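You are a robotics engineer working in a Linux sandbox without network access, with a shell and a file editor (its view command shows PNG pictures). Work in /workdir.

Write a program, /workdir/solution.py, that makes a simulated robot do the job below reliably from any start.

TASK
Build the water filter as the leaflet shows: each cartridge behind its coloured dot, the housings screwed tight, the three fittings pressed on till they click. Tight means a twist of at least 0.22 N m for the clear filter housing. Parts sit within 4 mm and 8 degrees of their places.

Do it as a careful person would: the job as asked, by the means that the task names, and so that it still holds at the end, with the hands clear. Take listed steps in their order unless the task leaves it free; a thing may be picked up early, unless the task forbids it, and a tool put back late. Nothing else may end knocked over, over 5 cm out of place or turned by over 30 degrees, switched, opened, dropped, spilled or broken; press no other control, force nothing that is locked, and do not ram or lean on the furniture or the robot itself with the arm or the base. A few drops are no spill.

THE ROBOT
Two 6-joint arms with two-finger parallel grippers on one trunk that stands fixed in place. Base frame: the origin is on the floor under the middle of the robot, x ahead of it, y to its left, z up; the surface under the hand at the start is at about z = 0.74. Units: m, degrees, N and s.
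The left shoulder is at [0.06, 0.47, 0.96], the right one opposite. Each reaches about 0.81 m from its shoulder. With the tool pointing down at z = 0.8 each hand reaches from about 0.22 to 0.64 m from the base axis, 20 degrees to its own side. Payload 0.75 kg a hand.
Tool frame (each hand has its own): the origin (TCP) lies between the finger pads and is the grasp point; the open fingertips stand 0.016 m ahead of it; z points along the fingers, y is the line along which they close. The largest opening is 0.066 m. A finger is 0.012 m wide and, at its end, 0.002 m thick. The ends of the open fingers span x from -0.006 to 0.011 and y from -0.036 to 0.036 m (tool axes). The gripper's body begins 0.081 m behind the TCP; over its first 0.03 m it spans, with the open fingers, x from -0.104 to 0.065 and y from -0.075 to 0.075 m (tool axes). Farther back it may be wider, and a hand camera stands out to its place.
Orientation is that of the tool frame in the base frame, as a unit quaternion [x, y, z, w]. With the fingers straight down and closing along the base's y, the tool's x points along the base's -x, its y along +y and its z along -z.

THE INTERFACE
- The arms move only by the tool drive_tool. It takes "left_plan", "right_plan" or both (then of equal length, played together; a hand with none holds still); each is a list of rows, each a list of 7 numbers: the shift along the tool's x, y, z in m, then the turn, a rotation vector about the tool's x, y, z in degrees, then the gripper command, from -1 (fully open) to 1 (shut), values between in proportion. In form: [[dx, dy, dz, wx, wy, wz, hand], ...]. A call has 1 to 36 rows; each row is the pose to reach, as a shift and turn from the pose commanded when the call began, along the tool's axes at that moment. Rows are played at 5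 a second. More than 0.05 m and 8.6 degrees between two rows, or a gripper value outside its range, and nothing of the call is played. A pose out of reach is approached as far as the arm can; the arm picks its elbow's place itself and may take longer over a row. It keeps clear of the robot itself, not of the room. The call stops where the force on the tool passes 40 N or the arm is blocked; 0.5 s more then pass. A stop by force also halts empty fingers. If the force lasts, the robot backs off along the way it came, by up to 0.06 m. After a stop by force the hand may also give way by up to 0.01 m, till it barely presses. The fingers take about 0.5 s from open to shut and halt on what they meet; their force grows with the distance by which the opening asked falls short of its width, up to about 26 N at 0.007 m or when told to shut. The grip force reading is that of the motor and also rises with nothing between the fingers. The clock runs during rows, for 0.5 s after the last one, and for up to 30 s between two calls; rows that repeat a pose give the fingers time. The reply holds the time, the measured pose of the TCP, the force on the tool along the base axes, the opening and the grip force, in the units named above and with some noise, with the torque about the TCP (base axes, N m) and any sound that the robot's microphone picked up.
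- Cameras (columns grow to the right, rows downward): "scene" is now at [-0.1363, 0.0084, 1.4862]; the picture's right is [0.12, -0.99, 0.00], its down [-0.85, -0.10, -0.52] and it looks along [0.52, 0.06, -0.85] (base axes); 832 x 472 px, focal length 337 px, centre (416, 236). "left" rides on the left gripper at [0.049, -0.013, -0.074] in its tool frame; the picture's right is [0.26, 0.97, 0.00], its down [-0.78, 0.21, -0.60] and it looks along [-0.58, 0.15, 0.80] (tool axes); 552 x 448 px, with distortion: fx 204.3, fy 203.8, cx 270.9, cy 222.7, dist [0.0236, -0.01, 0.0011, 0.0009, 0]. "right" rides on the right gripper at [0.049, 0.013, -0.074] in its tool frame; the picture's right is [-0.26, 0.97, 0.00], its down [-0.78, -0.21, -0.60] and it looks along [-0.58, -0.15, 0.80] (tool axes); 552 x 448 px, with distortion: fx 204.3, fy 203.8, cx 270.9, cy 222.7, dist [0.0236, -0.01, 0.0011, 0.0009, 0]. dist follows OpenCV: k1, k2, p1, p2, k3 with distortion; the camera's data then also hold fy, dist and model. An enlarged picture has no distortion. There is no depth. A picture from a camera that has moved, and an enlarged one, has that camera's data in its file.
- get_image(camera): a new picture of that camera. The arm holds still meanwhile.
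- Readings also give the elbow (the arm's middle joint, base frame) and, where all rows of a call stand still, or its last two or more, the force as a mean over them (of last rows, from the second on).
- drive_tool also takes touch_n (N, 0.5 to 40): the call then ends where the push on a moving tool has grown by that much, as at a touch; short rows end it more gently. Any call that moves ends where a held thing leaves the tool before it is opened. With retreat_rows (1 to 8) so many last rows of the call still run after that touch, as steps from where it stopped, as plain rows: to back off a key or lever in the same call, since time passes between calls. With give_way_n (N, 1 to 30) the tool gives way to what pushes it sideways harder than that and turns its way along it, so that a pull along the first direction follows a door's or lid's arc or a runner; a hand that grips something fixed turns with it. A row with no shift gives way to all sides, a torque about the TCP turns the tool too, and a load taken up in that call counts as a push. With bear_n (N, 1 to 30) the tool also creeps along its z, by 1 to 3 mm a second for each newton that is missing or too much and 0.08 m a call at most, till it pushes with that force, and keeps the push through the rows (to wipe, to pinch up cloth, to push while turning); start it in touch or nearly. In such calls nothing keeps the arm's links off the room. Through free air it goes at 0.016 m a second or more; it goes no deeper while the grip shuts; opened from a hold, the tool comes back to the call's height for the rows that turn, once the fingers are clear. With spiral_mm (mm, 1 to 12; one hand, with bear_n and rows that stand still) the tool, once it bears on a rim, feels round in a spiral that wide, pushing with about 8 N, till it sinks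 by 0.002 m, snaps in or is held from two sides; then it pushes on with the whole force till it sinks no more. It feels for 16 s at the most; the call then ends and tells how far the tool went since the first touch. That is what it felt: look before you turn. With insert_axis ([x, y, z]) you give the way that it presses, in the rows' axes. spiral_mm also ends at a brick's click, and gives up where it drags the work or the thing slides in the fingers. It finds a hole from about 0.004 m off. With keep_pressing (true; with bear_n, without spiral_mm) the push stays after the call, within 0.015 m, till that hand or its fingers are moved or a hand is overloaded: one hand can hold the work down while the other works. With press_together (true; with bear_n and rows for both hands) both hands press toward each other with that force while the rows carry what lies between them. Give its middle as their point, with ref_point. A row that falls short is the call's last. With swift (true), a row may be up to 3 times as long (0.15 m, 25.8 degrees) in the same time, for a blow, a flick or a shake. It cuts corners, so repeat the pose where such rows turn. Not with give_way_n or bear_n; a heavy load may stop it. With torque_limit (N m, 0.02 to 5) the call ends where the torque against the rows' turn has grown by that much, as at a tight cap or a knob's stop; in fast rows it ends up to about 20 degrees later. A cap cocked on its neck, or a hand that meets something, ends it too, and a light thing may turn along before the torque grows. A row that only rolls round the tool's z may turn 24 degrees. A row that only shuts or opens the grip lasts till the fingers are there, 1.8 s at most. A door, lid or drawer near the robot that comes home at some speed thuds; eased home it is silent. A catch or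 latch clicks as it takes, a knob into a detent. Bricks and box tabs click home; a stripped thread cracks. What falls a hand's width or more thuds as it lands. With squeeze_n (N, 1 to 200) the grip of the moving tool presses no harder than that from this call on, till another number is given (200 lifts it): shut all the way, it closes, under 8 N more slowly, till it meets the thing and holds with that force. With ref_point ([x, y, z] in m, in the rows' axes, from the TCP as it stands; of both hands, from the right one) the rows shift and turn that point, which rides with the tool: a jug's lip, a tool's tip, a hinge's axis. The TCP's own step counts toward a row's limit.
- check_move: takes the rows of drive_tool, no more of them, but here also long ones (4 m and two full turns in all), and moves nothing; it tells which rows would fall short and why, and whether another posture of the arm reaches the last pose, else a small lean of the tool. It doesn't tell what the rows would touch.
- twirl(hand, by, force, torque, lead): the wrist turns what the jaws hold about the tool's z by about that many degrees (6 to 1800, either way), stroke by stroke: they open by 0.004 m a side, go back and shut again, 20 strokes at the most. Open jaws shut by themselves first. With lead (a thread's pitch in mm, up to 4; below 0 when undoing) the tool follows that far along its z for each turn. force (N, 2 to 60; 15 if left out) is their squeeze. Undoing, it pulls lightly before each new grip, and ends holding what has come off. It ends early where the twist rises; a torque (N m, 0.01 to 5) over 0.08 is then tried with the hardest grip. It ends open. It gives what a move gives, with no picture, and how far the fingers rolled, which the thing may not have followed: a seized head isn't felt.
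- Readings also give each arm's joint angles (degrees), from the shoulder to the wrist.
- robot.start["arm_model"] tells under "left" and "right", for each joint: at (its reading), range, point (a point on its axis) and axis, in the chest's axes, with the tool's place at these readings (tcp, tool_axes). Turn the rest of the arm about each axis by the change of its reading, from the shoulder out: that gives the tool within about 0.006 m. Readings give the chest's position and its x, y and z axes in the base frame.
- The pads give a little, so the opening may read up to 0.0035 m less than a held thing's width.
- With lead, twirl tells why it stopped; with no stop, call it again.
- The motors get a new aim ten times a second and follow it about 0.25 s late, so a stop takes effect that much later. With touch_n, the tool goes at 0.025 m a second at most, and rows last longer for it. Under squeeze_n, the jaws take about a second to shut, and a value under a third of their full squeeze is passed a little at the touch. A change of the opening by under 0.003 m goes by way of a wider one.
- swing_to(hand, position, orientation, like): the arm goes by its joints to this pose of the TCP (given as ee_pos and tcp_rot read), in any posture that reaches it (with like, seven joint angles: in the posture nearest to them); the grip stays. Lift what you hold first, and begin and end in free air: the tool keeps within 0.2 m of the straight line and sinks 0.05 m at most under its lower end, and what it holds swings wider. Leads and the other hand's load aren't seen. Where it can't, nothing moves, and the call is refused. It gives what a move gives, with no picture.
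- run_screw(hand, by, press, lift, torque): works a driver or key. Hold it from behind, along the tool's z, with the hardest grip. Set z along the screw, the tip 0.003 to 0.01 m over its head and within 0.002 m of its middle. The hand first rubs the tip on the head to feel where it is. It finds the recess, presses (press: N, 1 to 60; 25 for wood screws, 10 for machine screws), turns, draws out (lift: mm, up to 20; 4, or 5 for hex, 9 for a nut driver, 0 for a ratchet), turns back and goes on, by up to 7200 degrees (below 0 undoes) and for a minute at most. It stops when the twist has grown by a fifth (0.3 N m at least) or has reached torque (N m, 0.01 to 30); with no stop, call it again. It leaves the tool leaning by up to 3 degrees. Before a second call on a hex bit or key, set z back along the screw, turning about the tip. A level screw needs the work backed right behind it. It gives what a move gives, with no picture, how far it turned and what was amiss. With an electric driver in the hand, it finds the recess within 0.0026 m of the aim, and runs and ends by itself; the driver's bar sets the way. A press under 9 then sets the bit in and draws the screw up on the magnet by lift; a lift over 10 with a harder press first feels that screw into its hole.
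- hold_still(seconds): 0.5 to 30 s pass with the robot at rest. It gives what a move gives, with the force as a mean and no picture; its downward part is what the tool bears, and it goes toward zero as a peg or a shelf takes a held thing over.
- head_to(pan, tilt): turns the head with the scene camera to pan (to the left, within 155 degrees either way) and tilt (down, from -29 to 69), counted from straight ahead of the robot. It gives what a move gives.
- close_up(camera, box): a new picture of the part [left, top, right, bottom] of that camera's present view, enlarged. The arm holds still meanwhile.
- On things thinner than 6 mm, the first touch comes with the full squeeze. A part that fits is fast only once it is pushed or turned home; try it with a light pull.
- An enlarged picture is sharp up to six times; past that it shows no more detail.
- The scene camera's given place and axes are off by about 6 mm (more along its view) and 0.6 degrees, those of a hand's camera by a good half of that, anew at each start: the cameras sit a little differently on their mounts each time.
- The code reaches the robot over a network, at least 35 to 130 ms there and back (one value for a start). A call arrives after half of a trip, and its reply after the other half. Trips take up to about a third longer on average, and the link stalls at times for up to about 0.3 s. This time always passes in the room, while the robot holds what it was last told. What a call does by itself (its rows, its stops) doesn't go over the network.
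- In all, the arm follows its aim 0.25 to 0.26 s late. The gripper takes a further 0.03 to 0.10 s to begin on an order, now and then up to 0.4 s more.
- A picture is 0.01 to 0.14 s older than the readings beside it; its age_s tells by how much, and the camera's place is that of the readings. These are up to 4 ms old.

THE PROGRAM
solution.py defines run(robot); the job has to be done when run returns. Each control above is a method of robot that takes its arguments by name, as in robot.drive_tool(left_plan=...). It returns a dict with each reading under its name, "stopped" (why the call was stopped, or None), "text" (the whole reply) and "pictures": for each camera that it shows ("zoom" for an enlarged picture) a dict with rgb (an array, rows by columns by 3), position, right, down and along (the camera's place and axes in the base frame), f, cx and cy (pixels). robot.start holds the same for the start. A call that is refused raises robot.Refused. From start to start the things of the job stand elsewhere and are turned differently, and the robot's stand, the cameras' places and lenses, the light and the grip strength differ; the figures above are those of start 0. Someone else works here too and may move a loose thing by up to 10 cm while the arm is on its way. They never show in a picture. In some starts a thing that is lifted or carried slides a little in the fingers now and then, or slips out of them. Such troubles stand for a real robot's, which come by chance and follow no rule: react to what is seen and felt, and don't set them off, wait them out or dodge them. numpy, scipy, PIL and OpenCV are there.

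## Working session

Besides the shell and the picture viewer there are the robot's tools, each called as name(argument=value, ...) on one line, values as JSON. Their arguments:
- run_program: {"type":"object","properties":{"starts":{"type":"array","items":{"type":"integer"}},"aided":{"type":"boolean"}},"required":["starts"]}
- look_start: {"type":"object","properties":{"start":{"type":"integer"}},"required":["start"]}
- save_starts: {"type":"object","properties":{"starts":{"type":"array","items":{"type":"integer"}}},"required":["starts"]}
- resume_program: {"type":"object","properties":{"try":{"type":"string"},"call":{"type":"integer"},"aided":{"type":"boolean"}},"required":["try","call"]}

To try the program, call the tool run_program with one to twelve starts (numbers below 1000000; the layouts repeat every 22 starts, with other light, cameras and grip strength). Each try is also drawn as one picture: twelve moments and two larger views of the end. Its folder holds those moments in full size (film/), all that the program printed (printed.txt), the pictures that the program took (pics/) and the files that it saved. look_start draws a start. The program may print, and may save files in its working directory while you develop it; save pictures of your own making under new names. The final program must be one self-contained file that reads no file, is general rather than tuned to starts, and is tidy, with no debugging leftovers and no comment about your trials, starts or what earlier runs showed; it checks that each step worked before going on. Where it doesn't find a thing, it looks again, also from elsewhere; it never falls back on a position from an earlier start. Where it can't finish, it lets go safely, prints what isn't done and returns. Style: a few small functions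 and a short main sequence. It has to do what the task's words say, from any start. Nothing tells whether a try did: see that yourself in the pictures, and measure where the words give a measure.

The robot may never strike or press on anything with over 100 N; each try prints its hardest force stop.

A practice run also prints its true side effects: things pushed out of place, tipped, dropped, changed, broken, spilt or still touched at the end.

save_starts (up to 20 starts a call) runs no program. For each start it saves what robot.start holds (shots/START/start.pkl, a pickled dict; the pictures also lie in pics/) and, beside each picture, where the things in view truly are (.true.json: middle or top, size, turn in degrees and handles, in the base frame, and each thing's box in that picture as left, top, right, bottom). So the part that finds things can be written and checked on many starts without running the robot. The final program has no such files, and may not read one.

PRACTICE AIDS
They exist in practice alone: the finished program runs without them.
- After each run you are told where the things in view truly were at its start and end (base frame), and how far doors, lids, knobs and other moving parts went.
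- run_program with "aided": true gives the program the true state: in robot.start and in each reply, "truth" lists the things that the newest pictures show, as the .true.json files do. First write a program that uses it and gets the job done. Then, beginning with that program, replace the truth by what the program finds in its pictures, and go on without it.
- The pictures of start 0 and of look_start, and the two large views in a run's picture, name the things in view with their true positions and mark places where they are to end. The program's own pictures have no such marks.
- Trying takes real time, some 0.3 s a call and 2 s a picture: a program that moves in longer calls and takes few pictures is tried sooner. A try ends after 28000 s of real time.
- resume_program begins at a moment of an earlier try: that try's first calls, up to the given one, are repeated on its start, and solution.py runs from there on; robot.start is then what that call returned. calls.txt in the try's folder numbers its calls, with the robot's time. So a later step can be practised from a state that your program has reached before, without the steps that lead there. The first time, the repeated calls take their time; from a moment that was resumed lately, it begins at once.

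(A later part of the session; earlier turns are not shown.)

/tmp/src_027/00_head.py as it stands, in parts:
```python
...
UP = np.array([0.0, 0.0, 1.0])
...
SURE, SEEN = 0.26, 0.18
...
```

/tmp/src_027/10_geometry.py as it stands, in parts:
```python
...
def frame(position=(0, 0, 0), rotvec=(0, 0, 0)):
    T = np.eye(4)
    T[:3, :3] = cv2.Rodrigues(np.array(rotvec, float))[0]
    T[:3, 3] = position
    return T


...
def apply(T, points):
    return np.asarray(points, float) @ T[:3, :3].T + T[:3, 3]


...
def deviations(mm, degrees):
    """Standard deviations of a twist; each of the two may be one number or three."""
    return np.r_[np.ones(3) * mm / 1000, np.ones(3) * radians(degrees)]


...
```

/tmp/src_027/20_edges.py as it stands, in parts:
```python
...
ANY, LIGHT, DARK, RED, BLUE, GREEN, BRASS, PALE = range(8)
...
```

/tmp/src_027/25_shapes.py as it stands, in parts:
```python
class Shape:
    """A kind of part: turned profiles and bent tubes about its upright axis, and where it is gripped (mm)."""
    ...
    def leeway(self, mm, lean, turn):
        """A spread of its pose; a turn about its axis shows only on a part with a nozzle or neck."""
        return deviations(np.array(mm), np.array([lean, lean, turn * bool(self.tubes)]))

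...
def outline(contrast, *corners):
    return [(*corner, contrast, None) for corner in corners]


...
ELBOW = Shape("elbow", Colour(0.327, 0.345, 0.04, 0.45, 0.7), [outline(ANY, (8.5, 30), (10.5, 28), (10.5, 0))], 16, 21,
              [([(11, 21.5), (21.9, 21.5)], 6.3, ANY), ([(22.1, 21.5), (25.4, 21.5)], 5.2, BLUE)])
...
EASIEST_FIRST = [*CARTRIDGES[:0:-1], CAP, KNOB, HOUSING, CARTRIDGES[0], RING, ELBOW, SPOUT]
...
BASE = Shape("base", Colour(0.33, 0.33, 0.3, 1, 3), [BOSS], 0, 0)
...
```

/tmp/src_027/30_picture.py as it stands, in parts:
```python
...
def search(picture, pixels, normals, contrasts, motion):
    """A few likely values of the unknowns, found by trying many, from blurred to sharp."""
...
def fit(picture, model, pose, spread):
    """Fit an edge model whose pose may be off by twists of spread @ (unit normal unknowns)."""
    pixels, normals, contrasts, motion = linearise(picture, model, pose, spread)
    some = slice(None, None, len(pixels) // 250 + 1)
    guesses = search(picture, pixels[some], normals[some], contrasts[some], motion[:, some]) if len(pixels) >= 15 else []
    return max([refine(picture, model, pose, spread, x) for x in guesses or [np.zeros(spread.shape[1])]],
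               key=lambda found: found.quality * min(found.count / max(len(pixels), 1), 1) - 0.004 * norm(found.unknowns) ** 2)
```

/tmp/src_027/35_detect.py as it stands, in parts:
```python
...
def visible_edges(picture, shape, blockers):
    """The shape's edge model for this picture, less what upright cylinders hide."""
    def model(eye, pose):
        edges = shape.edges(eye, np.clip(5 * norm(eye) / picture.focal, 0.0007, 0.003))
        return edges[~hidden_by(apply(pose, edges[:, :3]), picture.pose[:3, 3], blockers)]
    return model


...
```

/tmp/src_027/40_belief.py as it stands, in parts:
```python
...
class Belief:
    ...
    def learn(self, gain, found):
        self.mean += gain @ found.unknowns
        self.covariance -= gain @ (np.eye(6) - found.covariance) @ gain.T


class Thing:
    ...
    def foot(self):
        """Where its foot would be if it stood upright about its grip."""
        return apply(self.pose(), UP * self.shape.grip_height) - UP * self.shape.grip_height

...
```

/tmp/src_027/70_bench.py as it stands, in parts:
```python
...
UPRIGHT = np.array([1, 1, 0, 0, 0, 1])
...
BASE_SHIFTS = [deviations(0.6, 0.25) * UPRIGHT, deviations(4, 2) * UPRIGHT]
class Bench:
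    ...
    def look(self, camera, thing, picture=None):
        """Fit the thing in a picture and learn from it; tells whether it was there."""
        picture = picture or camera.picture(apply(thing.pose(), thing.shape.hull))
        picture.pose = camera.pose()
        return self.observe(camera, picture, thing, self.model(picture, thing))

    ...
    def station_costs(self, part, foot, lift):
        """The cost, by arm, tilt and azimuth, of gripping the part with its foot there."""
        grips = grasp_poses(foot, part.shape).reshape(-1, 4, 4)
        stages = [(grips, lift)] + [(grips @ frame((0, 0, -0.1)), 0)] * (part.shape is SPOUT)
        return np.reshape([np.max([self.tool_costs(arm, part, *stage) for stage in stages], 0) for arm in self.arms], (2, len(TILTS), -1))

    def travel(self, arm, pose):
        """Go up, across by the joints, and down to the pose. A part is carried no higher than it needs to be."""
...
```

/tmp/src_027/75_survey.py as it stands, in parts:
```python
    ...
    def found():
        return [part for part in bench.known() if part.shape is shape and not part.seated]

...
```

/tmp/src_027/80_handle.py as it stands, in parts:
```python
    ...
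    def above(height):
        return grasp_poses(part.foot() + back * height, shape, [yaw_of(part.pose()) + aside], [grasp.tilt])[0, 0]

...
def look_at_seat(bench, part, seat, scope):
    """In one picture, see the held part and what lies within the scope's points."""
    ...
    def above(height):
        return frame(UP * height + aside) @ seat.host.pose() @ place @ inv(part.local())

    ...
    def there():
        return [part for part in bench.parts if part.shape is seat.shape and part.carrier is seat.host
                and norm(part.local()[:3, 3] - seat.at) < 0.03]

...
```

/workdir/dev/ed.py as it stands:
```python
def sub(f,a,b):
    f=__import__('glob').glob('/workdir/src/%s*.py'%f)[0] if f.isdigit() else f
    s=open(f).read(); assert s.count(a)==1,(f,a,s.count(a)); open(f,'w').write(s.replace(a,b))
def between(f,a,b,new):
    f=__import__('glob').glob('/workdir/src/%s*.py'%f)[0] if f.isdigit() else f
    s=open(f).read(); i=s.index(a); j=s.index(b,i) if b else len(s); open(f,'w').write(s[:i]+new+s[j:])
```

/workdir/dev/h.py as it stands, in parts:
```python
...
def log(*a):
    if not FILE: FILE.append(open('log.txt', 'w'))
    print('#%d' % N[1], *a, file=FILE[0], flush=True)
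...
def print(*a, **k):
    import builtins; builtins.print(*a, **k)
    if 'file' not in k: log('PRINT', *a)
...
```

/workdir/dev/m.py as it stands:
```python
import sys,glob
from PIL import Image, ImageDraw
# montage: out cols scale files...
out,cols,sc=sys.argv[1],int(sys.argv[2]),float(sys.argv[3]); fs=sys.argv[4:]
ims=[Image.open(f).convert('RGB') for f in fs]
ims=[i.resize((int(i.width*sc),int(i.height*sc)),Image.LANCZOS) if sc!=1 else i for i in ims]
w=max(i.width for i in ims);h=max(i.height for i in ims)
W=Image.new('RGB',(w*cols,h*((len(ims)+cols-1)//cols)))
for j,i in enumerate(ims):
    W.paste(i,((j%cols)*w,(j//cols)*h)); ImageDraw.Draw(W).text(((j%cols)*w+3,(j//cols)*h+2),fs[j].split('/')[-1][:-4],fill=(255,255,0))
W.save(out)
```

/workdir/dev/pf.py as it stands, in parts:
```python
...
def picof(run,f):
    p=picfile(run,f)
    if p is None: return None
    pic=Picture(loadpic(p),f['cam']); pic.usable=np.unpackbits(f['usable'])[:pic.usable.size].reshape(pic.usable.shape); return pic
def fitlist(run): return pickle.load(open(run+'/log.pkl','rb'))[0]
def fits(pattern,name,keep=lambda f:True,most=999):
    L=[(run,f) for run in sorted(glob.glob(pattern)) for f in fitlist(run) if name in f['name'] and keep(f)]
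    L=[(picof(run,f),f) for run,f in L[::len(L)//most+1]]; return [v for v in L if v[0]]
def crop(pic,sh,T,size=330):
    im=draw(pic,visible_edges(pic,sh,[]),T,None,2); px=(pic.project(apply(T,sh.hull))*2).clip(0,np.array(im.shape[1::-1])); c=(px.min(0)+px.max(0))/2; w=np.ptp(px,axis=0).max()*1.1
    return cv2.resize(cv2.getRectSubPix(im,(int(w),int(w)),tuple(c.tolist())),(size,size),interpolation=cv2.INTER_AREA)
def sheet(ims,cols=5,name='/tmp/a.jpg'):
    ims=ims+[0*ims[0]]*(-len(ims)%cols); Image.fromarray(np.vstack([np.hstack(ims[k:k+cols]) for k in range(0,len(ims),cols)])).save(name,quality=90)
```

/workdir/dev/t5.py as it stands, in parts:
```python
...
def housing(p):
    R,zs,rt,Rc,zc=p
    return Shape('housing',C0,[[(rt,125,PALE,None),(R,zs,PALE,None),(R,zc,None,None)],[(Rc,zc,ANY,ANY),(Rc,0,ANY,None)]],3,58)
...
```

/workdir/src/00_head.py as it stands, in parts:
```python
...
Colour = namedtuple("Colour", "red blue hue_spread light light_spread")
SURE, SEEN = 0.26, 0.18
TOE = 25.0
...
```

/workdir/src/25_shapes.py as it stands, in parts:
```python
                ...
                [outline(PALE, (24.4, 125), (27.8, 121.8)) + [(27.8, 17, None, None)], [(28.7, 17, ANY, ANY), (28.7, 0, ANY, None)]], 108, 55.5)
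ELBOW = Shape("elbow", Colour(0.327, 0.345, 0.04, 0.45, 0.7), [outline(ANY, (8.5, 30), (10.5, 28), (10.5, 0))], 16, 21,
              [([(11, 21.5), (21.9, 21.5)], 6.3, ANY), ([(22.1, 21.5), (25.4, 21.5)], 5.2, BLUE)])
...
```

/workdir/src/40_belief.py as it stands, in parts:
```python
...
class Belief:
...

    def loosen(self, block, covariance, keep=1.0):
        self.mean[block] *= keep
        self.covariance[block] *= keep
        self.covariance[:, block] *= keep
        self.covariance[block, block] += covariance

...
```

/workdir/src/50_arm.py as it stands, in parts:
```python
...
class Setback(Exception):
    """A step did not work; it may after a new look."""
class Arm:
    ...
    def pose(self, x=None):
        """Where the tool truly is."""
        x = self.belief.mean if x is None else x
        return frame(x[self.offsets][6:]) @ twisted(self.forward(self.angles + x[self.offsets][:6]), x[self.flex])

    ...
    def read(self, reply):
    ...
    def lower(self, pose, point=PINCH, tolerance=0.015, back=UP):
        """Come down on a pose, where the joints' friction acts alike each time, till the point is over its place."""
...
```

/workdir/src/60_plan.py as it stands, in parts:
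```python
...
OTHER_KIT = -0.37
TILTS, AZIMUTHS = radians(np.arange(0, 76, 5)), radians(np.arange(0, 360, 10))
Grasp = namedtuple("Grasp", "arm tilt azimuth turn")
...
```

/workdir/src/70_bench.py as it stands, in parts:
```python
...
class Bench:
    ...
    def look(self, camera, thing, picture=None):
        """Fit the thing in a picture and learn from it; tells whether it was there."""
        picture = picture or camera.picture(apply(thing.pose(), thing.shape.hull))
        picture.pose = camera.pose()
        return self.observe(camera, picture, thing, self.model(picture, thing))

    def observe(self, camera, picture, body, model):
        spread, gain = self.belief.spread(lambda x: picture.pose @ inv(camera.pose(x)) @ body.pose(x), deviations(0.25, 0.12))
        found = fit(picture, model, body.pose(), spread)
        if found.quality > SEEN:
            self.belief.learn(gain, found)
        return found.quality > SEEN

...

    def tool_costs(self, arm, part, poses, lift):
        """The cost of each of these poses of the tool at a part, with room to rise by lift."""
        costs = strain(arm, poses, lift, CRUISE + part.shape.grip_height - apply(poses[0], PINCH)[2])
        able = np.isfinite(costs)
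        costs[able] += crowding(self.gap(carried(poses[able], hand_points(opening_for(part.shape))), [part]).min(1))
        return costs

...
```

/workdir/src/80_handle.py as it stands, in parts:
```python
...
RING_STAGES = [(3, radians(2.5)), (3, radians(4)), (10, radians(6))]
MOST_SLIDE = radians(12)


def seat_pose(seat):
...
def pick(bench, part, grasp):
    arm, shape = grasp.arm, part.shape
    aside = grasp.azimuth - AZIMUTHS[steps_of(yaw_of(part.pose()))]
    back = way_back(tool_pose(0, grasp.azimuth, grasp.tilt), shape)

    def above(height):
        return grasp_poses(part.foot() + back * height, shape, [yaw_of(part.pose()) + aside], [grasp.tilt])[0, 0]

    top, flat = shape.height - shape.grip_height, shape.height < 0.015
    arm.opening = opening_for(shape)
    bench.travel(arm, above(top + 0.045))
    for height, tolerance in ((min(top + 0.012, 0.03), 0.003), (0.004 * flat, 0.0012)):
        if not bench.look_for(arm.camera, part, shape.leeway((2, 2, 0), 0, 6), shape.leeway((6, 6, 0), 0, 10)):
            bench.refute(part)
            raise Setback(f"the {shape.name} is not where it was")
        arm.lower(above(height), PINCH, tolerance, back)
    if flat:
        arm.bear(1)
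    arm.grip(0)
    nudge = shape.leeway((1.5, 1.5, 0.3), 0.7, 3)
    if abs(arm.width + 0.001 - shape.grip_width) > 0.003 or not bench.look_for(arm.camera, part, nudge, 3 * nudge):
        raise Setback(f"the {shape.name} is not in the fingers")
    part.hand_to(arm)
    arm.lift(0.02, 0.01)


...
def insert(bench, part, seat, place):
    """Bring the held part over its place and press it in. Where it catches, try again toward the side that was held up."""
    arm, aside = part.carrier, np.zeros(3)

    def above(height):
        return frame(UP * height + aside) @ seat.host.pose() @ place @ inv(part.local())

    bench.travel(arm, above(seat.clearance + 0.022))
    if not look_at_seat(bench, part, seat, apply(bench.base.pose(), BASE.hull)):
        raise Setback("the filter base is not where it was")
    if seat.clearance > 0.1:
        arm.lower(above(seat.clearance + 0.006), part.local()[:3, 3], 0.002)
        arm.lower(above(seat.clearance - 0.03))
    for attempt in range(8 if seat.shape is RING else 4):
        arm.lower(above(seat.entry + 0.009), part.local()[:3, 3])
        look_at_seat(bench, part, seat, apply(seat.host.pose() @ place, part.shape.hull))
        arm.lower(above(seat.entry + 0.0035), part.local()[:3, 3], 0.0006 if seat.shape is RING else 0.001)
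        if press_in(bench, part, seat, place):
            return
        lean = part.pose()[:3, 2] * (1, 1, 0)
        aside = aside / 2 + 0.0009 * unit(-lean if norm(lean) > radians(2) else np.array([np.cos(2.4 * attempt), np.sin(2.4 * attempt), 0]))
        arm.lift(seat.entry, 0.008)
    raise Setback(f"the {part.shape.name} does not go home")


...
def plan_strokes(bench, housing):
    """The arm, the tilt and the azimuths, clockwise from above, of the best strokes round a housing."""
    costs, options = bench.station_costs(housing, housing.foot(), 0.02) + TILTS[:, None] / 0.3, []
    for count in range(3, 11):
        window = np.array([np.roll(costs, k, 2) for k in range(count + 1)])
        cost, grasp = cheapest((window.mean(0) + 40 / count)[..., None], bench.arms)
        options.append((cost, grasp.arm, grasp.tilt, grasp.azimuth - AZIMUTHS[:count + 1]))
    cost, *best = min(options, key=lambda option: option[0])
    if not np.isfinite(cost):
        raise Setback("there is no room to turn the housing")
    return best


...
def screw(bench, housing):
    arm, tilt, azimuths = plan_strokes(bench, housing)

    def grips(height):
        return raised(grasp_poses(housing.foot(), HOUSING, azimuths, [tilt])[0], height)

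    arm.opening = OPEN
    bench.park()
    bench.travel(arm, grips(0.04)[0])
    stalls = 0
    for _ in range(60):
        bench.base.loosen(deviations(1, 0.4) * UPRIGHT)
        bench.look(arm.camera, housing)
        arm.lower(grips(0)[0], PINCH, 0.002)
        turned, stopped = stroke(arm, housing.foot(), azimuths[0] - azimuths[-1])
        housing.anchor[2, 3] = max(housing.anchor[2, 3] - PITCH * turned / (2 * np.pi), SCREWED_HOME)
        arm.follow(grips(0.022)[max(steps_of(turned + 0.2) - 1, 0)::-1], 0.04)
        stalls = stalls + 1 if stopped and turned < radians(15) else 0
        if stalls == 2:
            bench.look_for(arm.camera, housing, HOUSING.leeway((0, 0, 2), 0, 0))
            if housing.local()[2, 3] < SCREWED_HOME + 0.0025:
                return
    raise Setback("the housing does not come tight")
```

```bash
cd /workdir && sed -i 's/np.arange(0, 76, 5)/np.arange(0, 61, 5)/' src/60_plan.py && cat > /tmp/e.py <<'E'
exec(open('dev/ed.py').read())
sub('00','SURE, SEEN = 0.26, 0.18','CLEAR, SURE, SEEN = 0.35, 0.26, 0.18')
sub('70','''"""Fit the thing in a picture and learn from it; tells whether it was there."""''','''"""Fit the thing in a picture and learn from it; tells how well it showed, or 0."""''')
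between('70','        if found.quality > SEEN:\n            self.belief.learn','    def tool_costs','''        if found.quality < SEEN:
            return 0
        self.belief.learn(gain, found)
        return found.quality

    def look_for(self, camera, thing, *spreads, picture=None, mover=None):
        """Look at a thing that may have moved by one of these spreads, the least that explains the picture well."""
        margin = np.r_[np.eye(3), -np.eye(3)][:, None] * spreads[-1][:3]
        picture = picture or camera.picture((apply(thing.pose(), thing.shape.hull) + margin).reshape(-1, 3))
        before, outcomes = self.belief.state(), []
        for rank, spread in enumerate(spreads):
            self.belief.restore(before)
            (mover or thing).loosen(spread)
            quality = self.look(camera, thing, picture)
            outcomes.append((quality - 0.04 * rank * bool(quality), rank, self.belief.state()))
            if quality > CLEAR:
                break
        merit, _, state = max(outcomes)
        self.belief.restore(state)
        return merit > 0

''')
sub('40','''    def loosen(self, block, covariance, keep=1.0):''','''    def state(self):
        return self.mean.copy(), self.covariance.copy()

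    def restore(self, state):
        self.mean, self.covariance = (array.copy() for array in state)

    def loosen(self, block, covariance, keep=1.0):''')
sub('80','''    bench.travel(arm, above(seat.clearance + 0.022))
    if not look_at_seat(bench, part, seat, apply(bench.base.pose(), BASE.hull)):
        raise Setback("the filter base is not where it was")
    if seat.clearance > 0.1:
''','''    start, tall = above(seat.clearance + 0.022), seat.clearance > 0.1
    bench.travel(arm, frame(start[:3, 2] * (-0.12, -0.12, 0) * tall) @ start)
    if not look_at_seat(bench, part, seat, apply(bench.base.pose(), BASE.hull)):
        raise Setback("the filter base is not where it was")
    if tall:
        arm.lower(above(seat.clearance + 0.022))
''')
sub('80','''    costs, options = bench.station_costs(housing, housing.foot(), 0.02) + TILTS[:, None] / 0.3, []
''','''    costs, options = bench.station_costs(housing, housing.foot(), 0.02) + TILTS[:, None] / 0.3, []
    costs[:, TILTS < LEAST_STROKE_TILT] = np.inf
''')
sub('80','''MOST_SLIDE = radians(12)
''','''MOST_SLIDE = radians(12)
LEAST_STROKE_TILT = radians(14)
''')
sub('80','''        bench.base.loosen(deviations(1, 0.4) * UPRIGHT)
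        bench.look(arm.camera, housing)
''','''        if not bench.look_for(arm.camera, housing, 1.5 * BASE_SHIFTS[0], BASE_SHIFTS[1], mover=bench.base):
            raise Setback("the housing is not where it was")
''')
E
python3 /tmp/e.py; for s in 2 14; do grep -n "does not go home" runs/027_start$s/log.txt; done; awk -F'[# ]' '$2>=744 && $2<=870' runs/027_start2/log.txt | cut -c1-220 | grep -v judge | head -120
```

```text
496:#814 PRINT setback: the elbow does not go home
479:#788 PRINT setback: the elbow does not go home
#744   truth [('water', 0.527, 0.03, 0.767, -87.0, 0), ('clear', 0.549, 0.031, 0.836, 53.0, 0), ('clear', 0.552, -0.052, 0.836, 31.0, 0), ('clear', 0.545, 0.113, 0.836, 61.0, 0)]
#744 STEP 15 install elbow real 3391 s
#748 PLAN elbow RELAY [ 336.4 -142.5  740. ] right [  5. 280.  60.] [ 361.7 -120.8  740. ] pick cost 1.3 of 17.3
#752   fit189 right elbow OK q0.21 n150 chi0.7 [ 1.6 -3.  -0.2 -0.1 -0.1 -0.7]
#754   fit190 right elbow OK q0.24 n153 chi0.4 [ 0.1  0.1  0.1 -0.1 -0.1  0.2]
#757   fit191 right elbow OK q0.31 n108 chi0.8 [-0.   0.4  0.3 -0.5 -0.2 -0.5]
#758 in hand [5.6 0.3 9.3] 0.0197
#760   carried elbow foot at 88 sag 12
#762   fit192 right elbow OK q0.43 n100 chi0.2 [-0.  -0.  -0.1 -0.3 -0.2  0.1]
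#763   bear 2 foot in base [-199.8 -161.2    4.9] tool yaw -17 slid [-0.  -0.  -0.1 -0.3 -0.2  0.1]
#764   sunk [-200.3 -161.2    0.2] [-0.3 -1.2  4.5] 0.0197
#770 PLAN elbow direct left [ 55. 340. -73.] [ 334.6 -142.6  740. ] pick cost 4.3 of 12.8
#774   fit193 left elbow OK q0.43 n175 chi1.5 [-0.8  3.6  1.6  0.2  0.  -0.8]
#777   fit194 left elbow OK q0.41 n200 chi1.8 [1.5 0.5 1.3 0.  0.1 0.9]
#781   fit195 left elbow OK q0.35 n208 chi3.1 [-3.8  0.6 -1.2 -0.3 -0.9  0.9]
#782 in hand [ 1.5  1.  14.2] 0.0199
#785   carried elbow foot at 180 sag 20
#787   fit196 left elbow OK q0.37 n103 chi1.3 [-1.3  0.1 -0.1 -0.5 -0.4 -0.2]
#787   fit197 left base OK q0.30 n356 chi0.9 [-1.8 -1.2 -0.2  0.   0.1 -0.1]
#787   seen [-44.1  99.1  77.6] lean [-1.3  0.3]
#789   fit198 left elbow OK q0.42 n173 chi0.8 [-0.4  0.4 -0.2  0.7 -0.6 -0.3]
#789   fit199 left base OK q0.36 n216 chi1.5 [-0.8  1.1  0.2 -0.  -0.1 -0.2]
#789   seen [-45.1  98.1  48.4] lean [ 0.8 -0.3]
#790   bear 12 foot in base [-41.5  99.5  44.2] tool yaw -100 slid [-1.6  0.4 -0.3  0.2 -1.1 -0.5]
#791     drive_tool ['the left tool went since the first touch: [-0.0022, -0.0003, -0.0001]']
#791   sunk [-42.7  98.2  36.1] [0.3 1.3 6.4] 0.0199
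#794   fit200 left elbow OK q0.42 n172 chi0.2 [-0.1  0.1  0.   0.2  0.1 -0.1]
#794   fit201 left base OK q0.41 n207 chi0.8 [-0.   0.6  0.2 -0.1 -0.1 -0. ]
#794   seen [-46.4  98.4  47.7] lean [ 0.4 -0.2]
#796   bear 12 foot in base [-41.6  99.3  43.4] tool yaw -101 slid [-1.7  0.5 -0.3  0.4 -0.9 -0.6]
#797     drive_tool ['the left tool went since the first touch: [-0.0003, -0.0001, -0.0003]']
#797   sunk [-38.9  97.4  35.8] [1.9 0.  8.3] 0.0199
#800   fit202 left elbow OK q0.41 n167 chi0.3 [-0.1  0.1  0.   0.3  0.1 -0.1]
#800   fit203 left base OK q0.39 n214 chi0.5 [-0.2 -0.1 -0.1 -0.  -0.1 -0.1]
#800   seen [-39.7 100.1  51.2] lean [0.  0.2]
#806   bear 12 foot in base [-43.1 100.6  43.6] tool yaw -100 slid [-1.8  0.6 -0.2  0.7 -0.8 -0.7]
#807     drive_tool ['the left tool went since the first touch: [-0.0011, -0.0004, -0.0002]']
#807   sunk [-43.1  98.9  35.9] [2.6 0.7 9.4] 0.0198
#810   fit204 left elbow OK q0.42 n176 chi0.2 [-0.1  0.   0.   0.   0.1 -0.2]
#810   fit205 left base OK q0.41 n216 chi0.4 [-0.4  0.  -0.2  0.   0.  -0.1]
#810   seen [-47.   98.7  46.9] lean [0.6 0.2]
#812   bear 12 foot in base [-41.5  99.7  44.1] tool yaw -100 slid [-1.8  0.6 -0.2  0.7 -0.7 -0.9]
#813     drive_tool ['the left tool went since the first touch: [-0.0017, -0.0002, -0.0002]']
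#813   sunk [-41.   98.   35.9] [0.8 1.2 9.3] 0.0198
#814 PRINT setback: the elbow does not go home
#816   carried elbow foot at 186 sag 14
#818   fit206 left elbow OK q0.40 n181 chi0.3 [-0.1  0.1 -0.   0.4  0.1  0. ]
#819   bear 2 foot in base [-137.4  126.3    6.9] tool yaw -122 slid [-1.9  0.7 -0.2  1.1 -0.5 -0.9]
#820   sunk [-137.1  126.1   -0.3] [-2.3  1.   0.9] 0.0198
#828   fit207 scene base OK q0.33 n792 chi0.5 [ 0.9 -0.2 -0.1  0.1  0.   0.2]
#829 FORGET spout [361.2 -27.5 740. ]
#830 PLAN elbow direct left [ 55. 250.  23.] [386.8 147.7 740. ] pick cost 1.3 of 8.4
#834   fit208 left elbow OK q0.51 n129 chi1.5 [ 5.4 -1.  -0.9 -0.1 -0.1 -0.2]
#837   fit209 left elbow OK q0.36 n208 chi0.4 [ 0.6  0.  -0.1 -0.   0.1  0.1]
#840   fit210 left elbow OK q0.49 n162 chi1.6 [-0.5 -1.6 -0.1 -0.3  0.9  1.3]
#841 in hand [ 3.8  0.2 12.1] 0.0195
#843   carried elbow foot at 190 sag 9
#845   fit211 left elbow OK q0.49 n76 chi0.9 [-0.6 -0.1  0.4  0.2  0.3 -0.7]
#845   fit212 left base OK q0.29 n319 chi1.5 [-0.5 -0.9 -0.3  0.2 -0.4  0.1]
#845   seen [-39.9  98.6  67. ] lean [0.3 1. ]
#847   fit213 left elbow OK q0.49 n125 chi1.5 [-1.1 -0.2 -0.5 -0.7 -0.6  1.2]
#847   fit214 left base OK q0.34 n243 chi0.7 [-0.   0.5  0.2 -0.1  0.   0. ]
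#847   seen [-40.2  97.9  49.6] lean [-1.  -0.5]
#851   bear 12 foot in base [-42.3  99.2  42.8] tool yaw -92 slid [-1.6 -0.3 -0.1 -0.4 -0.3  0.4]
#852     drive_tool ['the left tool went since the first touch: [0.0, -0.0003, -0.001]', 'stopped in row 6 (left hand): sank C=M']
#852   sunk [-42.   97.3  27. ] [-0.9  1.   1. ] 0.0195
#852   bear 24 foot in base [-42.   97.3  27. ] tool yaw -91 slid [-1.6 -0.3 -0.1 -0.4 -0.3  0.4]
#853     drive_tool ['heard: snap']
#853   sunk [-41.2  96.2  26.6] [-18.5  17.5  26.7] 0.0195
#855   sits [ -5.7  -3.  -10.   -1.    1.6  -0.3]
#856   fit215 left base OK q0.27 n439 chi1.1 [-0.7 -0.8 -0.4 -0.1 -0.  -0.4]
#857   fit216 left elbow OK q0.40 n208 chi0.7 [ 0.2  0.1 -0.4  0.4  0.4 -0.5]
#857   sits [ 0.2  0.1 -0.3  0.4  0.4 -0.5]
#858   truth [('water', 0.527, 0.03, 0.767, -87.0, 0), ('grey ', 0.48, 0.135, 0.783, -89.0, 0)]
#858 STEP 16 install knob real 3994 s
#862 PLAN knob direct right [ 30. 150. 240.] [ 333.5 -258.7  740. ] pick cost 1.1 of 5.1
#866   fit217 right knob OK q0.49 n125 chi0.5 [ 1.1  1.  -0.3 -0.1 -0.   0. ]
#868   fit218 right knob OK q0.57 n156 chi0.6 [ 0.3  0.3  0.4 -0.1  0.  -0. ]
```

```bash
cd /workdir && d=runs/027_start2; python3 dev/m.py /tmp/a.jpg 3 0.8 $d/fit194* $d/fit195* $d/fit200* $d/fit201* $d/fit213* $d/fit214*; sed -n '789,800p;849,854p' $d/calls.txt;  awk -F'[# ]' '$2>=743 && $2<=840' runs/027_start14/log.txt | cut -c1-220 | grep -v judge | head -120
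```

```text
789 1384.2 s drive_tool
790 1385.7 s drive_tool
791 1386.9 s drive_tool
792 1387.0 s close_up
793 1390.8 s drive_tool
794 1392.5 s drive_tool
795 1410.3 s drive_tool
796 1411.9 s drive_tool
797 1413.0 s drive_tool
798 1413.1 s close_up
799 1416.5 s drive_tool
800 1417.9 s drive_tool
849 1537.3 s drive_tool
850 1540.1 s drive_tool
851 1541.9 s drive_tool
852 1542.8 s drive_tool
853 1544.9 s drive_tool
854 1545.0 s close_up
#743   truth [('water', 0.496, 0.047, 0.767, -93.0, 0), ('clear', 0.518, 0.046, 0.836, 28.0, 0), ('clear', 0.514, -0.037, 0.836, -3.0, 0), ('clear', 0.522, 0.129, 0.836, 99.0, 0)]
#743 STEP 15 install elbow real 3513 s
#747 PLAN elbow direct left [ 55. 230.  48.] [398.6 270.1 740. ] pick cost 1.1 of 9.0
#751   fit189 left elbow OK q0.38 n189 chi1.6 [ 0.1  0.2 -1.8  0.1 -0.5  0.5]
#753   fit190 left elbow OK q0.38 n214 chi0.5 [ 0.2  0.1 -0.2 -0.   0.1  0.6]
#758   fit191 left elbow OK q0.40 n146 chi5.4 [-6.  -3.9 -2.4  0.5 -0.8  1.3]
#759 in hand [-0.   1.6 17.9] 0.02
#761   carried elbow foot at 182 sag 15
#763   fit192 left elbow OK q0.56 n69 chi0.6 [-0.   0.5 -0.2 -0.5 -0.1  0. ]
#763   fit193 left base OK q0.30 n325 chi1.3 [ 0.8 -1.1  0.4 -0.  -0.  -1.6]
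#763   seen [-46.8  97.7  73.7] lean [-1.6  0.9]
#765   fit194 left elbow OK q0.46 n122 chi0.4 [-0.3 -0.2 -0.1  0.  -0.1 -0.4]
#765   fit195 left base OK q0.33 n235 chi1.1 [-0.   0.9  0.2  0.1  0.   0.2]
#765   seen [-43.9 100.2  48.6] lean [-0.  -0.1]
#767   bear 12 foot in base [-42.2 100.9  42.1] tool yaw -81 slid [-0.3  0.3 -0.3 -0.5 -0.1 -0.4]
#768     drive_tool ['the left tool went since the first touch: [-0.0028, 0.0, -0.0003]']
#768   sunk [-42.4  98.7  35.8] [0.2 1.4 8.4] 0.02
#771   fit196 left elbow OK q0.47 n119 chi0.3 [-0.2 -0.  -0.  -0.1  0.2 -0.4]
#771   fit197 left base OK q0.35 n236 chi0.8 [-0.2  0.5 -0.3  0.2 -0.  -0.1]
#771   seen [-43.9  97.8  47.8] lean [0.5 0. ]
#774   bear 12 foot in base [-41.5 100.8  42. ] tool yaw -81 slid [-0.4  0.3 -0.3 -0.6  0.  -0.9]
#775     drive_tool ['the left tool went since the first touch: [-0.0016, -0.0003, -0.0002]']
#775   sunk [-40.9  98.5  35.9] [ 0.8 -0.8  7.9] 0.02
#778   fit198 left elbow OK q0.47 n123 chi0.3 [-0.   0.1  0.1  0.3  0.2  0.3]
#778   fit199 left base OK q0.34 n228 chi0.5 [-0.2  0.   0.3 -0.1  0.  -0. ]
#778   seen [-40.6 101.   49.3] lean [0.2 0.2]
#780   bear 12 foot in base [-41.6 100.7  44.3] tool yaw -81 slid [-0.4  0.4 -0.2 -0.3  0.3 -0.6]
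#781     drive_tool ['the left tool went since the first touch: [-0.0016, -0.0006, -0.0003]']
#781   sunk [-42.1  98.8  35.8] [ 2.2 -0.6  8.1] 0.02
#784   fit200 left elbow OK q0.45 n128 chi0.2 [-0.1 -0.  -0.  -0.1 -0.   0.1]
#784   fit201 left base OK q0.36 n212 chi0.5 [ 0.2  0.2 -0.3  0.1 -0.   0. ]
#784   seen [-41.8 104.   47.1] lean [ 0.4 -0.1]
#786   bear 12 foot in base [-42.8 100.   43.2] tool yaw -81 slid [-0.6  0.3 -0.2 -0.4  0.2 -0.4]
#787     drive_tool ['the left tool went since the first touch: [-0.0037, -0.0005, -0.0002]']
#787   sunk [-45.1  98.5  35.9] [0.4 0.6 7.5] 0.02
#788 PRINT setback: the elbow does not go home
#792   carried elbow foot at 193 sag 6
#794   fit202 left elbow OK q0.48 n124 chi0.4 [-0.1  0.2 -0.2  0.3  0.1 -0.3]
#795   bear 2 foot in base [-144.2  119.6    5.3] tool yaw 32 slid [-0.7  0.5 -0.4 -0.1  0.4 -0.8]
#796   sunk [-144.5  119.6   -0.7] [-0.6  0.9  0.9] 0.02
#803   fit203 scene base OK q0.32 n880 chi0.7 [ 0.6 -1.3 -0.1 -0.1  0.  -0.2]
#804 PLAN elbow direct left [ 55.  30. 247.] [356.3 174.1 740. ] pick cost 1.2 of 9.0
#808   fit204 left elbow OK q0.41 n193 chi1.4 [ 5.   1.3  0.1  0.1 -0.3 -1.1]
#810   fit205 left elbow OK q0.35 n213 chi0.4 [ 0.7  0.5 -0.  -0.  -0.   0.1]
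#815   fit206 left elbow OK q0.49 n134 chi1.4 [-0.6  1.1  0.1  0.1  0.6 -2.2]
#816 in hand [ 2.8  0.1 12.4] 0.0198
#820   carried elbow foot at 184 sag 16
#822   fit207 left elbow OK q0.53 n69 chi0.5 [-0.4  0.  -0.2  0.1 -0.1  0.4]
#822   fit208 left base OK q0.30 n333 chi0.9 [-0.6 -1.2 -0.6  0.1  0.2 -0.1]
#822   seen [-42.9  99.8  72.6] lean [-1.   0.7]
#824   fit209 left elbow OK q0.61 n105 chi0.2 [ 0.1 -0.2  0.  -0.1 -0.   0.3]
#824   fit210 left base OK q0.31 n224 chi1.5 [-0.2  1.2  0.4  0.1 -0.   0.2]
#824   seen [-43.  101.2  48.9] lean [-0.2  0.1]
#825   bear 12 foot in base [-42.  100.7  44. ] tool yaw -78 slid [-0.3 -0.1 -0.1  0.  -0.1  0.7]
#826     drive_tool ['the left tool went since the first touch: [0.0003, -0.0002, -0.0008]', 'heard: snap', 'stopped in row 6 (left hand): sank C=M']
#826   sunk [-41.5  98.4  27.2] [-2.2  2.4  3.7] 0.0198
#828   sits [-1.4 -0.6 -0.8 -0.1  1.   0.1]
#829   fit211 left base OK q0.34 n431 chi0.9 [ 0.3 -1.  -0.5 -0.   0.1  0. ]
#830   fit212 left elbow OK q0.46 n175 chi1.4 [-0.2 -0.  -1.4 -0.   0.5  2.3]
#830   sits [-0.1  0.  -1.1 -0.   0.4  2.3]
#831   truth [('water', 0.496, 0.047, 0.767, -93.0, 0), ('grey ', 0.459, 0.156, 0.783, -91.0, 0)]
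#831 STEP 16 install knob real 4061 s
#835 PLAN knob direct left [ 35.  20. 350.] [341.6  50.4 740. ] pick cost 1.0 of 4.5
#839   fit213 left knob OK q0.51 n131 chi0.4 [ 1.5 -0.5  0.1  0.1  0.1  0. ]
```

View /tmp/a.jpg

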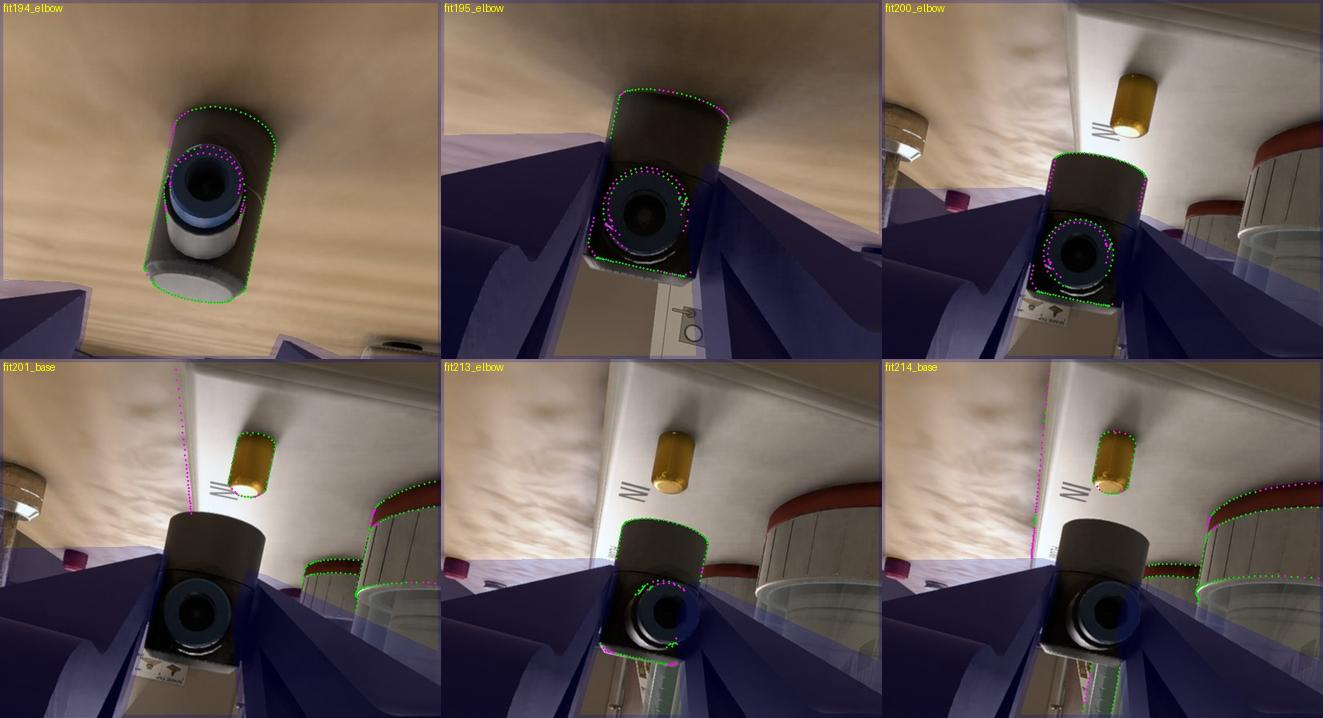

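```bash
cd /workdir && cat > /tmp/f.py <<'E'
exec(open('dev/pf.py').read())
ims=[]
for run,ns in (('runs/027_start14',(190,191,196,206,209)),('runs/027_start2',(194,195,200,210,213))):
    F={f['n']:f for f in fitlist(run)}
    for n in ns:
        f=F[n]; pic=picof(run,f); pic.rgb=(pic.rgb/255)**0.6*255
        print(n,(inv(f['hand'])@f['pose'])[:3,3]*1000,(inv(f['hand'])@f['prior'])[:3,3]*1000)
        ims.append(crop(pic,ELBOW,f['pose'],380))
    for n in ns:
        f=F[n]; pic=picof(run,f); pic.rgb=(pic.rgb/255)**0.6*255; ims.append(crop(pic,ELBOW,f['prior'],380))
sheet(ims[:10])
E
python3 /tmp/f.py
```

```text
190 [37.86  1.09 33.94] [37.58  1.16 33.99]
191 [14.56  1.64 28.68] [16.35 -1.12 21.88]
196 [13.2   1.05 27.46] [13.28  1.06 27.33]
206 [15.71 -0.15 21.71] [16.03  1.08 21.41]
209 [15.7   0.06 22.04] [15.7  -0.11 22.09]
194 [37.66 -0.65 33.24] [37.92  0.11 35.17]
195 [15.42  1.03 24.  ] [16.63  1.01 20.14]
200 [14.03  0.86 24.72] [14.07  0.92 24.66]
210 [16.82  0.32 21.58] [16.99 -1.28 21.1 ]
213 [15.89  0.4  22.87] [16.12  0.17 21.63]
```

View /tmp/a.jpg

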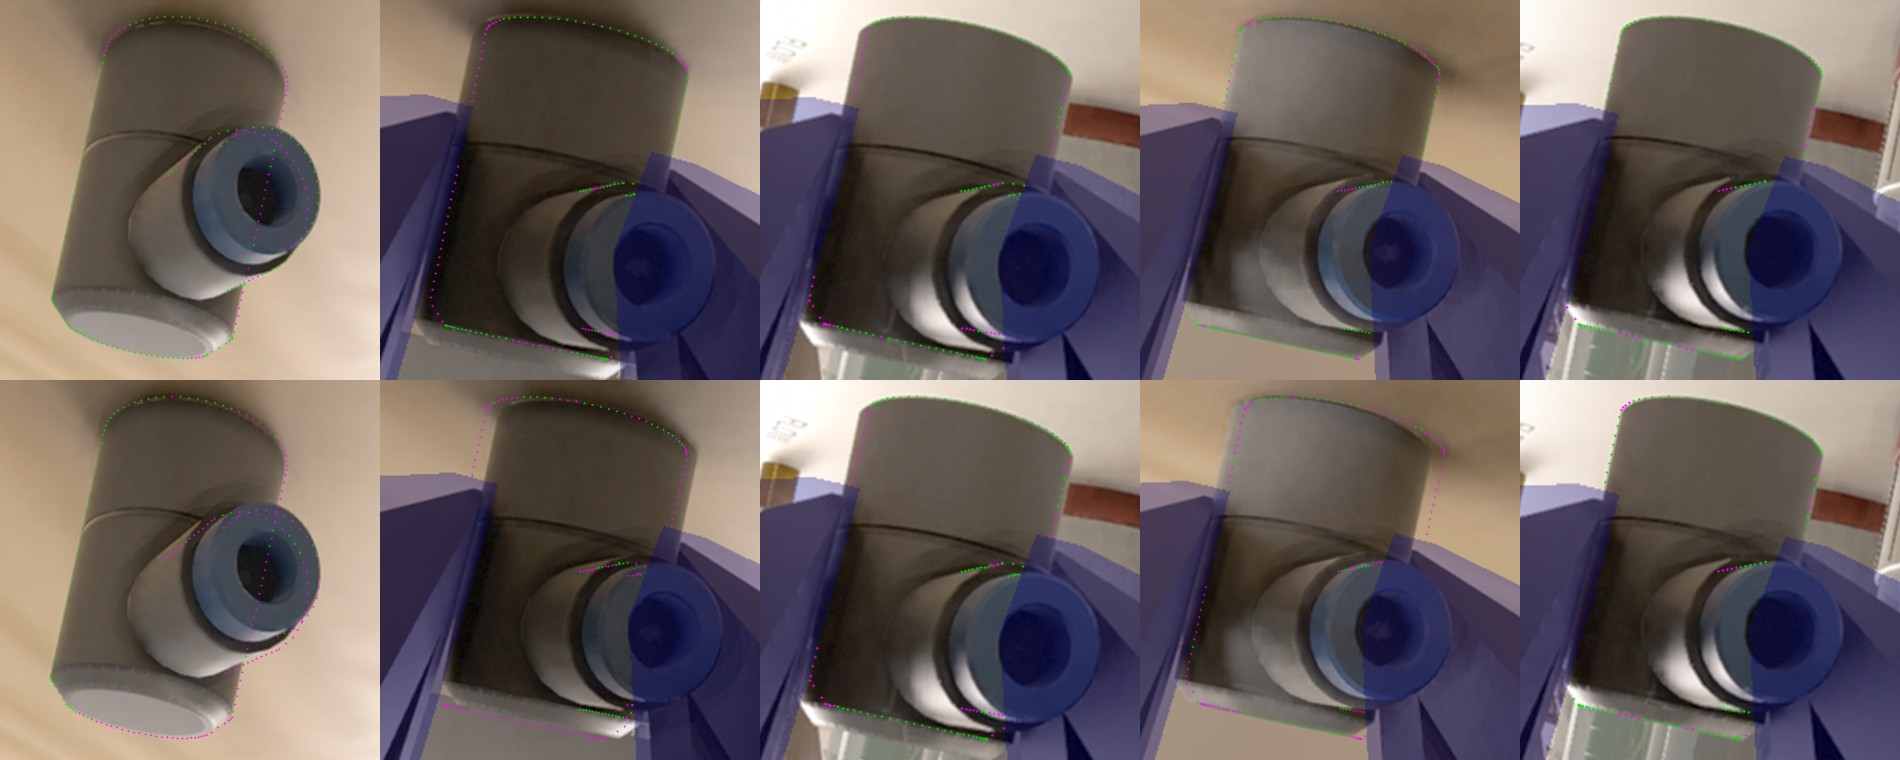

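```bash
cd /workdir && cat > /tmp/f.py <<'E'
exec(open('dev/pf.py').read())
import re,collections
D=collections.defaultdict(list)
for run in sorted(glob.glob('runs/027_start*')):
    F={f['n']:f for f in fitlist(run)}; last=None
    for l in open(run+'/log.txt'):
        m=re.search(r'fit(\d+) (left|right)',l)
        if m: last=int(m.group(1))
        if 'in hand' in l and last in F:
            f=F[last]; sh=[s for s in EASIEST_FIRST if s.name==f['name']][0]; g=UP*sh.grip_height
            d=apply(f['pose'],g)-apply(f['prior'],g); y=f['hand'][:3,1]; h=np.cross(y,UP)
            D[sh.name].append(np.r_[d@h,d@y,d[2],apply(inv(f['hand'])@f['pose'],g)[1]]*1000)
for k,v in D.items(): v=np.array(v); print(k,len(v),'mean',v.mean(0),'sd',v.std(0),'max',abs(v).max(0))
L=fits('runs/027_start*','elbow',lambda f:f['hand'] is not None and norm((inv(f['hand'])@f['prior'])[:3,3])<.04)
def test(sh):
    out=[]
    for pic,f in L:
        g=fit(pic,visible_edges(pic,sh,[]),f['prior'],np.diag(deviations(np.array([3,3,1]),np.array([1.5,1.5,3]))))
        out.append(np.r_[apply(inv(f['hand'])@g.pose,UP*.016)*1000,g.quality])
    return np.array(out)
tubes=[([(11, 21.5), (21.9, 21.5)], 6.3, ANY), ([(22.1, 21.5), (25.4, 21.5)], 5.2, BLUE)]
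a=test(ELBOW); b=test(Shape('elbow',ELBOW.colour,[[(8.5,30,ANY,None),(10.5,28,ANY,ANY),(10.5,0,ANY,None)]],16,21,tubes))
for (pic,f),u,v in zip(L,a,b): print(f['n'],u,v)
E
python3 /tmp/f.py
```

```text
ring 42 mean [ 0.22 -0.17  1.38 -0.38] sd [0.64 1.03 0.98 0.85] max [1.37 1.87 4.14 2.35]
black cartridge 13 mean [ 0.57 -0.22 -0.33 -0.33] sd [0.54 0.72 0.26 0.49] max [1.63 1.93 0.74 1.6 ]
white cartridge 14 mean [ 0.06 -0.66 -0.36 -0.33] sd [0.51 0.55 0.18 0.14] max [1.09 1.89 0.71 0.61]
green cartridge 21 mean [ 0.2  -0.4  -0.32 -0.36] sd [0.62 0.93 0.32 0.52] max [1.82 3.25 0.79 2.06]
end piece 38 mean [ 0.28  0.01  0.06 -0.33] sd [0.55 1.98 0.27 0.68] max [2.2  8.36 0.7  2.04]
housing 47 mean [ 0.12 -0.31  0.26 -0.45] sd [0.38 0.76 0.35 0.73] max [1.43 1.87 1.24 2.23]
elbow 14 mean [ 0.6   0.53 -0.2   0.29] sd [2.19 1.06 0.76 0.5 ] max [6.83 2.86 2.44 1.82]
knob 8 mean [ 0.1  -0.02  0.17 -0.13] sd [0.6  1.3  0.31 0.69] max [0.95 2.65 0.61 1.93]
spout 12 mean [ 0.23  0.01 -0.13 -0.12] sd [0.34 0.54 0.24 0.75] max [0.98 1.49 0.78 1.51]
192 [ 2.32 -0.11 12.25  0.38] [ 2.22 -0.04 12.33  0.37]
193 [ 2.19 -0.13 11.75  0.38] [ 2.05 -0.01 11.86  0.36]
196 [4.53 0.05 9.05 0.45] [ 4.52 -0.04  9.03  0.44]
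197 [ 3.63  0.23 10.19  0.52] [ 3.55  0.21 10.21  0.46]
199 [ 3.68  0.16 10.07  0.49] [ 3.65  0.18 10.07  0.46]
191 [ 1.21  1.88 19.89  0.41] [ 2.99  0.44 13.63  0.54]
192 [ 0.17  0.9  17.99  0.56] [ 0.17  0.9  17.99  0.47]
194 [ 0.06  1.11 18.34  0.46] [ 0.06  1.08 18.29  0.39]
196 [ 0.02  1.04 18.39  0.47] [ 0.02  1.01 18.37  0.4 ]
198 [-0.    1.05 18.29  0.47] [-0.    1.05 18.3   0.39]
200 [-0.06  1.04 18.45  0.45] [ 1.79  0.15 11.94  0.51]
202 [ 0.03  0.94 18.61  0.48] [ 1.97  0.06 12.    0.54]
206 [ 2.29  0.14 12.93  0.49] [ 2.3   0.08 12.9   0.5 ]
207 [ 1.36  0.77 17.59  0.4 ] [ 1.6   0.62 16.77  0.34]
209 [ 2.27  0.25 14.23  0.47] [ 2.75  0.1  12.57  0.55]
206 [ 6.81 -0.03 10.43  0.46] [ 6.78  0.01 10.49  0.44]
207 [ 5.94  0.18 11.98  0.5 ] [ 5.96  0.21 11.92  0.45]
209 [ 5.95  0.16 11.94  0.46] [ 5.93  0.23 11.96  0.42]
200 [3.44 0.06 8.94 0.45] [3.41 0.09 8.99 0.47]
201 [ 2.73  0.13 11.23  0.47] [ 2.75  0.19 11.08  0.41]
203 [ 2.84  0.12 10.69  0.44] [ 2.85  0.13 10.63  0.4 ]
191 [5.53 0.25 9.04 0.33] [5.48 0.3  9.14 0.33]
192 [5.46 0.28 9.4  0.43] [5.49 0.24 9.35 0.4 ]
195 [ 1.06  0.98 16.87  0.35] [ 2.72  0.01 10.49  0.4 ]
196 [ 0.56  0.93 16.02  0.42] [ 0.55  0.95 16.06  0.39]
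198 [ 0.63  0.95 15.99  0.42] [ 0.63  0.95 16.    0.39]
200 [ 0.64  0.96 15.95  0.42] [ 0.64  0.96 15.98  0.38]
202 [ 0.57  0.96 15.98  0.41] [ 0.57  0.96 16.    0.39]
204 [ 0.54  0.95 16.01  0.41] [ 0.54  0.98 16.04  0.38]
206 [ 0.54  1.01 16.05  0.4 ] [ 0.53  1.02 16.09  0.36]
210 [ 3.11  0.58 16.71  0.36] [ 3.02  0.59 13.    0.5 ]
211 [ 2.61  0.62 14.5   0.52] [ 3.12  0.24 12.24  0.5 ]
213 [ 2.75  0.45 13.93  0.45] [ 3.19  0.23 12.13  0.55]
267 [4.04 0.1  9.37 0.39] [4.01 0.25 9.43 0.34]
268 [ 3.24  0.15 11.09  0.47] [ 3.26  0.11 11.02  0.44]
270 [ 3.22  0.25 11.28  0.44] [ 3.19  0.21 11.29  0.42]
208 [2.82 0.09 9.35 0.36] [3.25 0.19 8.77 0.33]
209 [ 1.94  0.01 10.65  0.47] [ 2.19  0.02 10.34  0.41]
212 [ 1.78  1.5  18.53  0.44] [ 3.03  0.28 13.12  0.52]
213 [ 2.82  0.06 13.74  0.52] [ 2.91  0.08 13.49  0.46]
215 [ 1.61  0.85 18.4   0.44] [ 3.22 -0.03 12.59  0.46]
207 [ 3.44 -0.01 10.23  0.39] [ 3.5  -0.04 10.17  0.35]
208 [ 3.86  0.16 10.61  0.27] [ 3.74  0.1  11.19  0.27]
211 [4.28 0.04 9.08 0.46] [4.38 0.18 8.9  0.46]
212 [ 3.66  0.06 10.83  0.6 ] [ 3.65  0.13 10.73  0.55]
214 [ 3.67  0.14 10.77  0.55] [ 3.6   0.1  10.79  0.51]
```

```bash
cd /workdir && cat > /tmp/e.py <<'E'
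exec(open('dev/ed.py').read())
sub('25','''[outline(ANY, (8.5, 30), (10.5, 28), (10.5, 0))], 16, 21,''','''[[(8.5, 30, ANY, None), (10.5, 28, ANY, ANY), (10.5, 0, ANY, None)]], 16, 21,''')
sub('80','nudge = shape.leeway((1.5, 1.5, 0.3), 0.7, 3)','nudge = shape.leeway((1, 1, 0.4), 0.7, 3)')
E
python3 /tmp/e.py; for s in 2 3 5 6 8 9 10 13 14 15 17 19; do echo "== $s"; grep -E "PRINT" runs/027_start$s/log.txt | cut -c1-80 | tr '\n' ';' | sed 's/PRINT setback://g'; echo; done
```

```text
== 2
#814  the elbow does not go home;#948 PRINT The water filter is built.;
== 3
#346  the hand does not get where it should;#414  the end piece is not where it was;#605  the filter base is not where it was;#637  the filter base is not where it was;#668  the filter base is not where it was;#700  the filter base is not where it was;#732  the filter base is not where it was;#746 PRINT Not done: the housing is not in place;
== 5
#483  the part has slipped out of the fingers;#547  the end piece does not go home;#610  the end piece does not go home;#674  the end piece does not go home;#688 PRINT DEV SKIP the end piece is not in place;#1221 PRINT The water filter is built.;
== 6
#566  the filter base is not where it was;#952 PRINT The water filter is built.;
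== 8
#457  the part has slipped out of the fingers;#875  no housing is to be seen;#927  no housing is to be seen;#984  no housing is to be seen;#1037  no housing is to be seen;#1092  no housing is to be seen;#1093 PRINT Not done: the housing is not in place;
== 9
#963 PRINT The water filter is built.;
== 10
#569  the filter base is not where it was;#654 PRINT DEV SKIP the hand does not get where it should;#887 PRINT The water filter is built.;
== 13
#249  the white cartridge has slipped;#342  the green cartridge has slipped;#397  no green cartridge is to be seen;#447  no green cartridge is to be seen;#496  no green cartridge is to be seen;#497 PRINT Not done: the green cartridge is not in place;
== 14
#102  the ring is not where it was;#788  the elbow does not go home;#890 PRINT The water filter is built.;
== 15
#590  the filter base is not where it was;#941 PRINT The water filter is built.;
== 17
#1049 PRINT DEV SKIP the housing does not come tight;#1070  the filter base is not where it was;#1116  the hand does not get where it should;#1308  the spout has slipped;#1312  the spout has slipped;#1351 PRINT call cap;
== 19
#110  the part has slipped out of the fingers;#900 PRINT The water filter is built.;
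```

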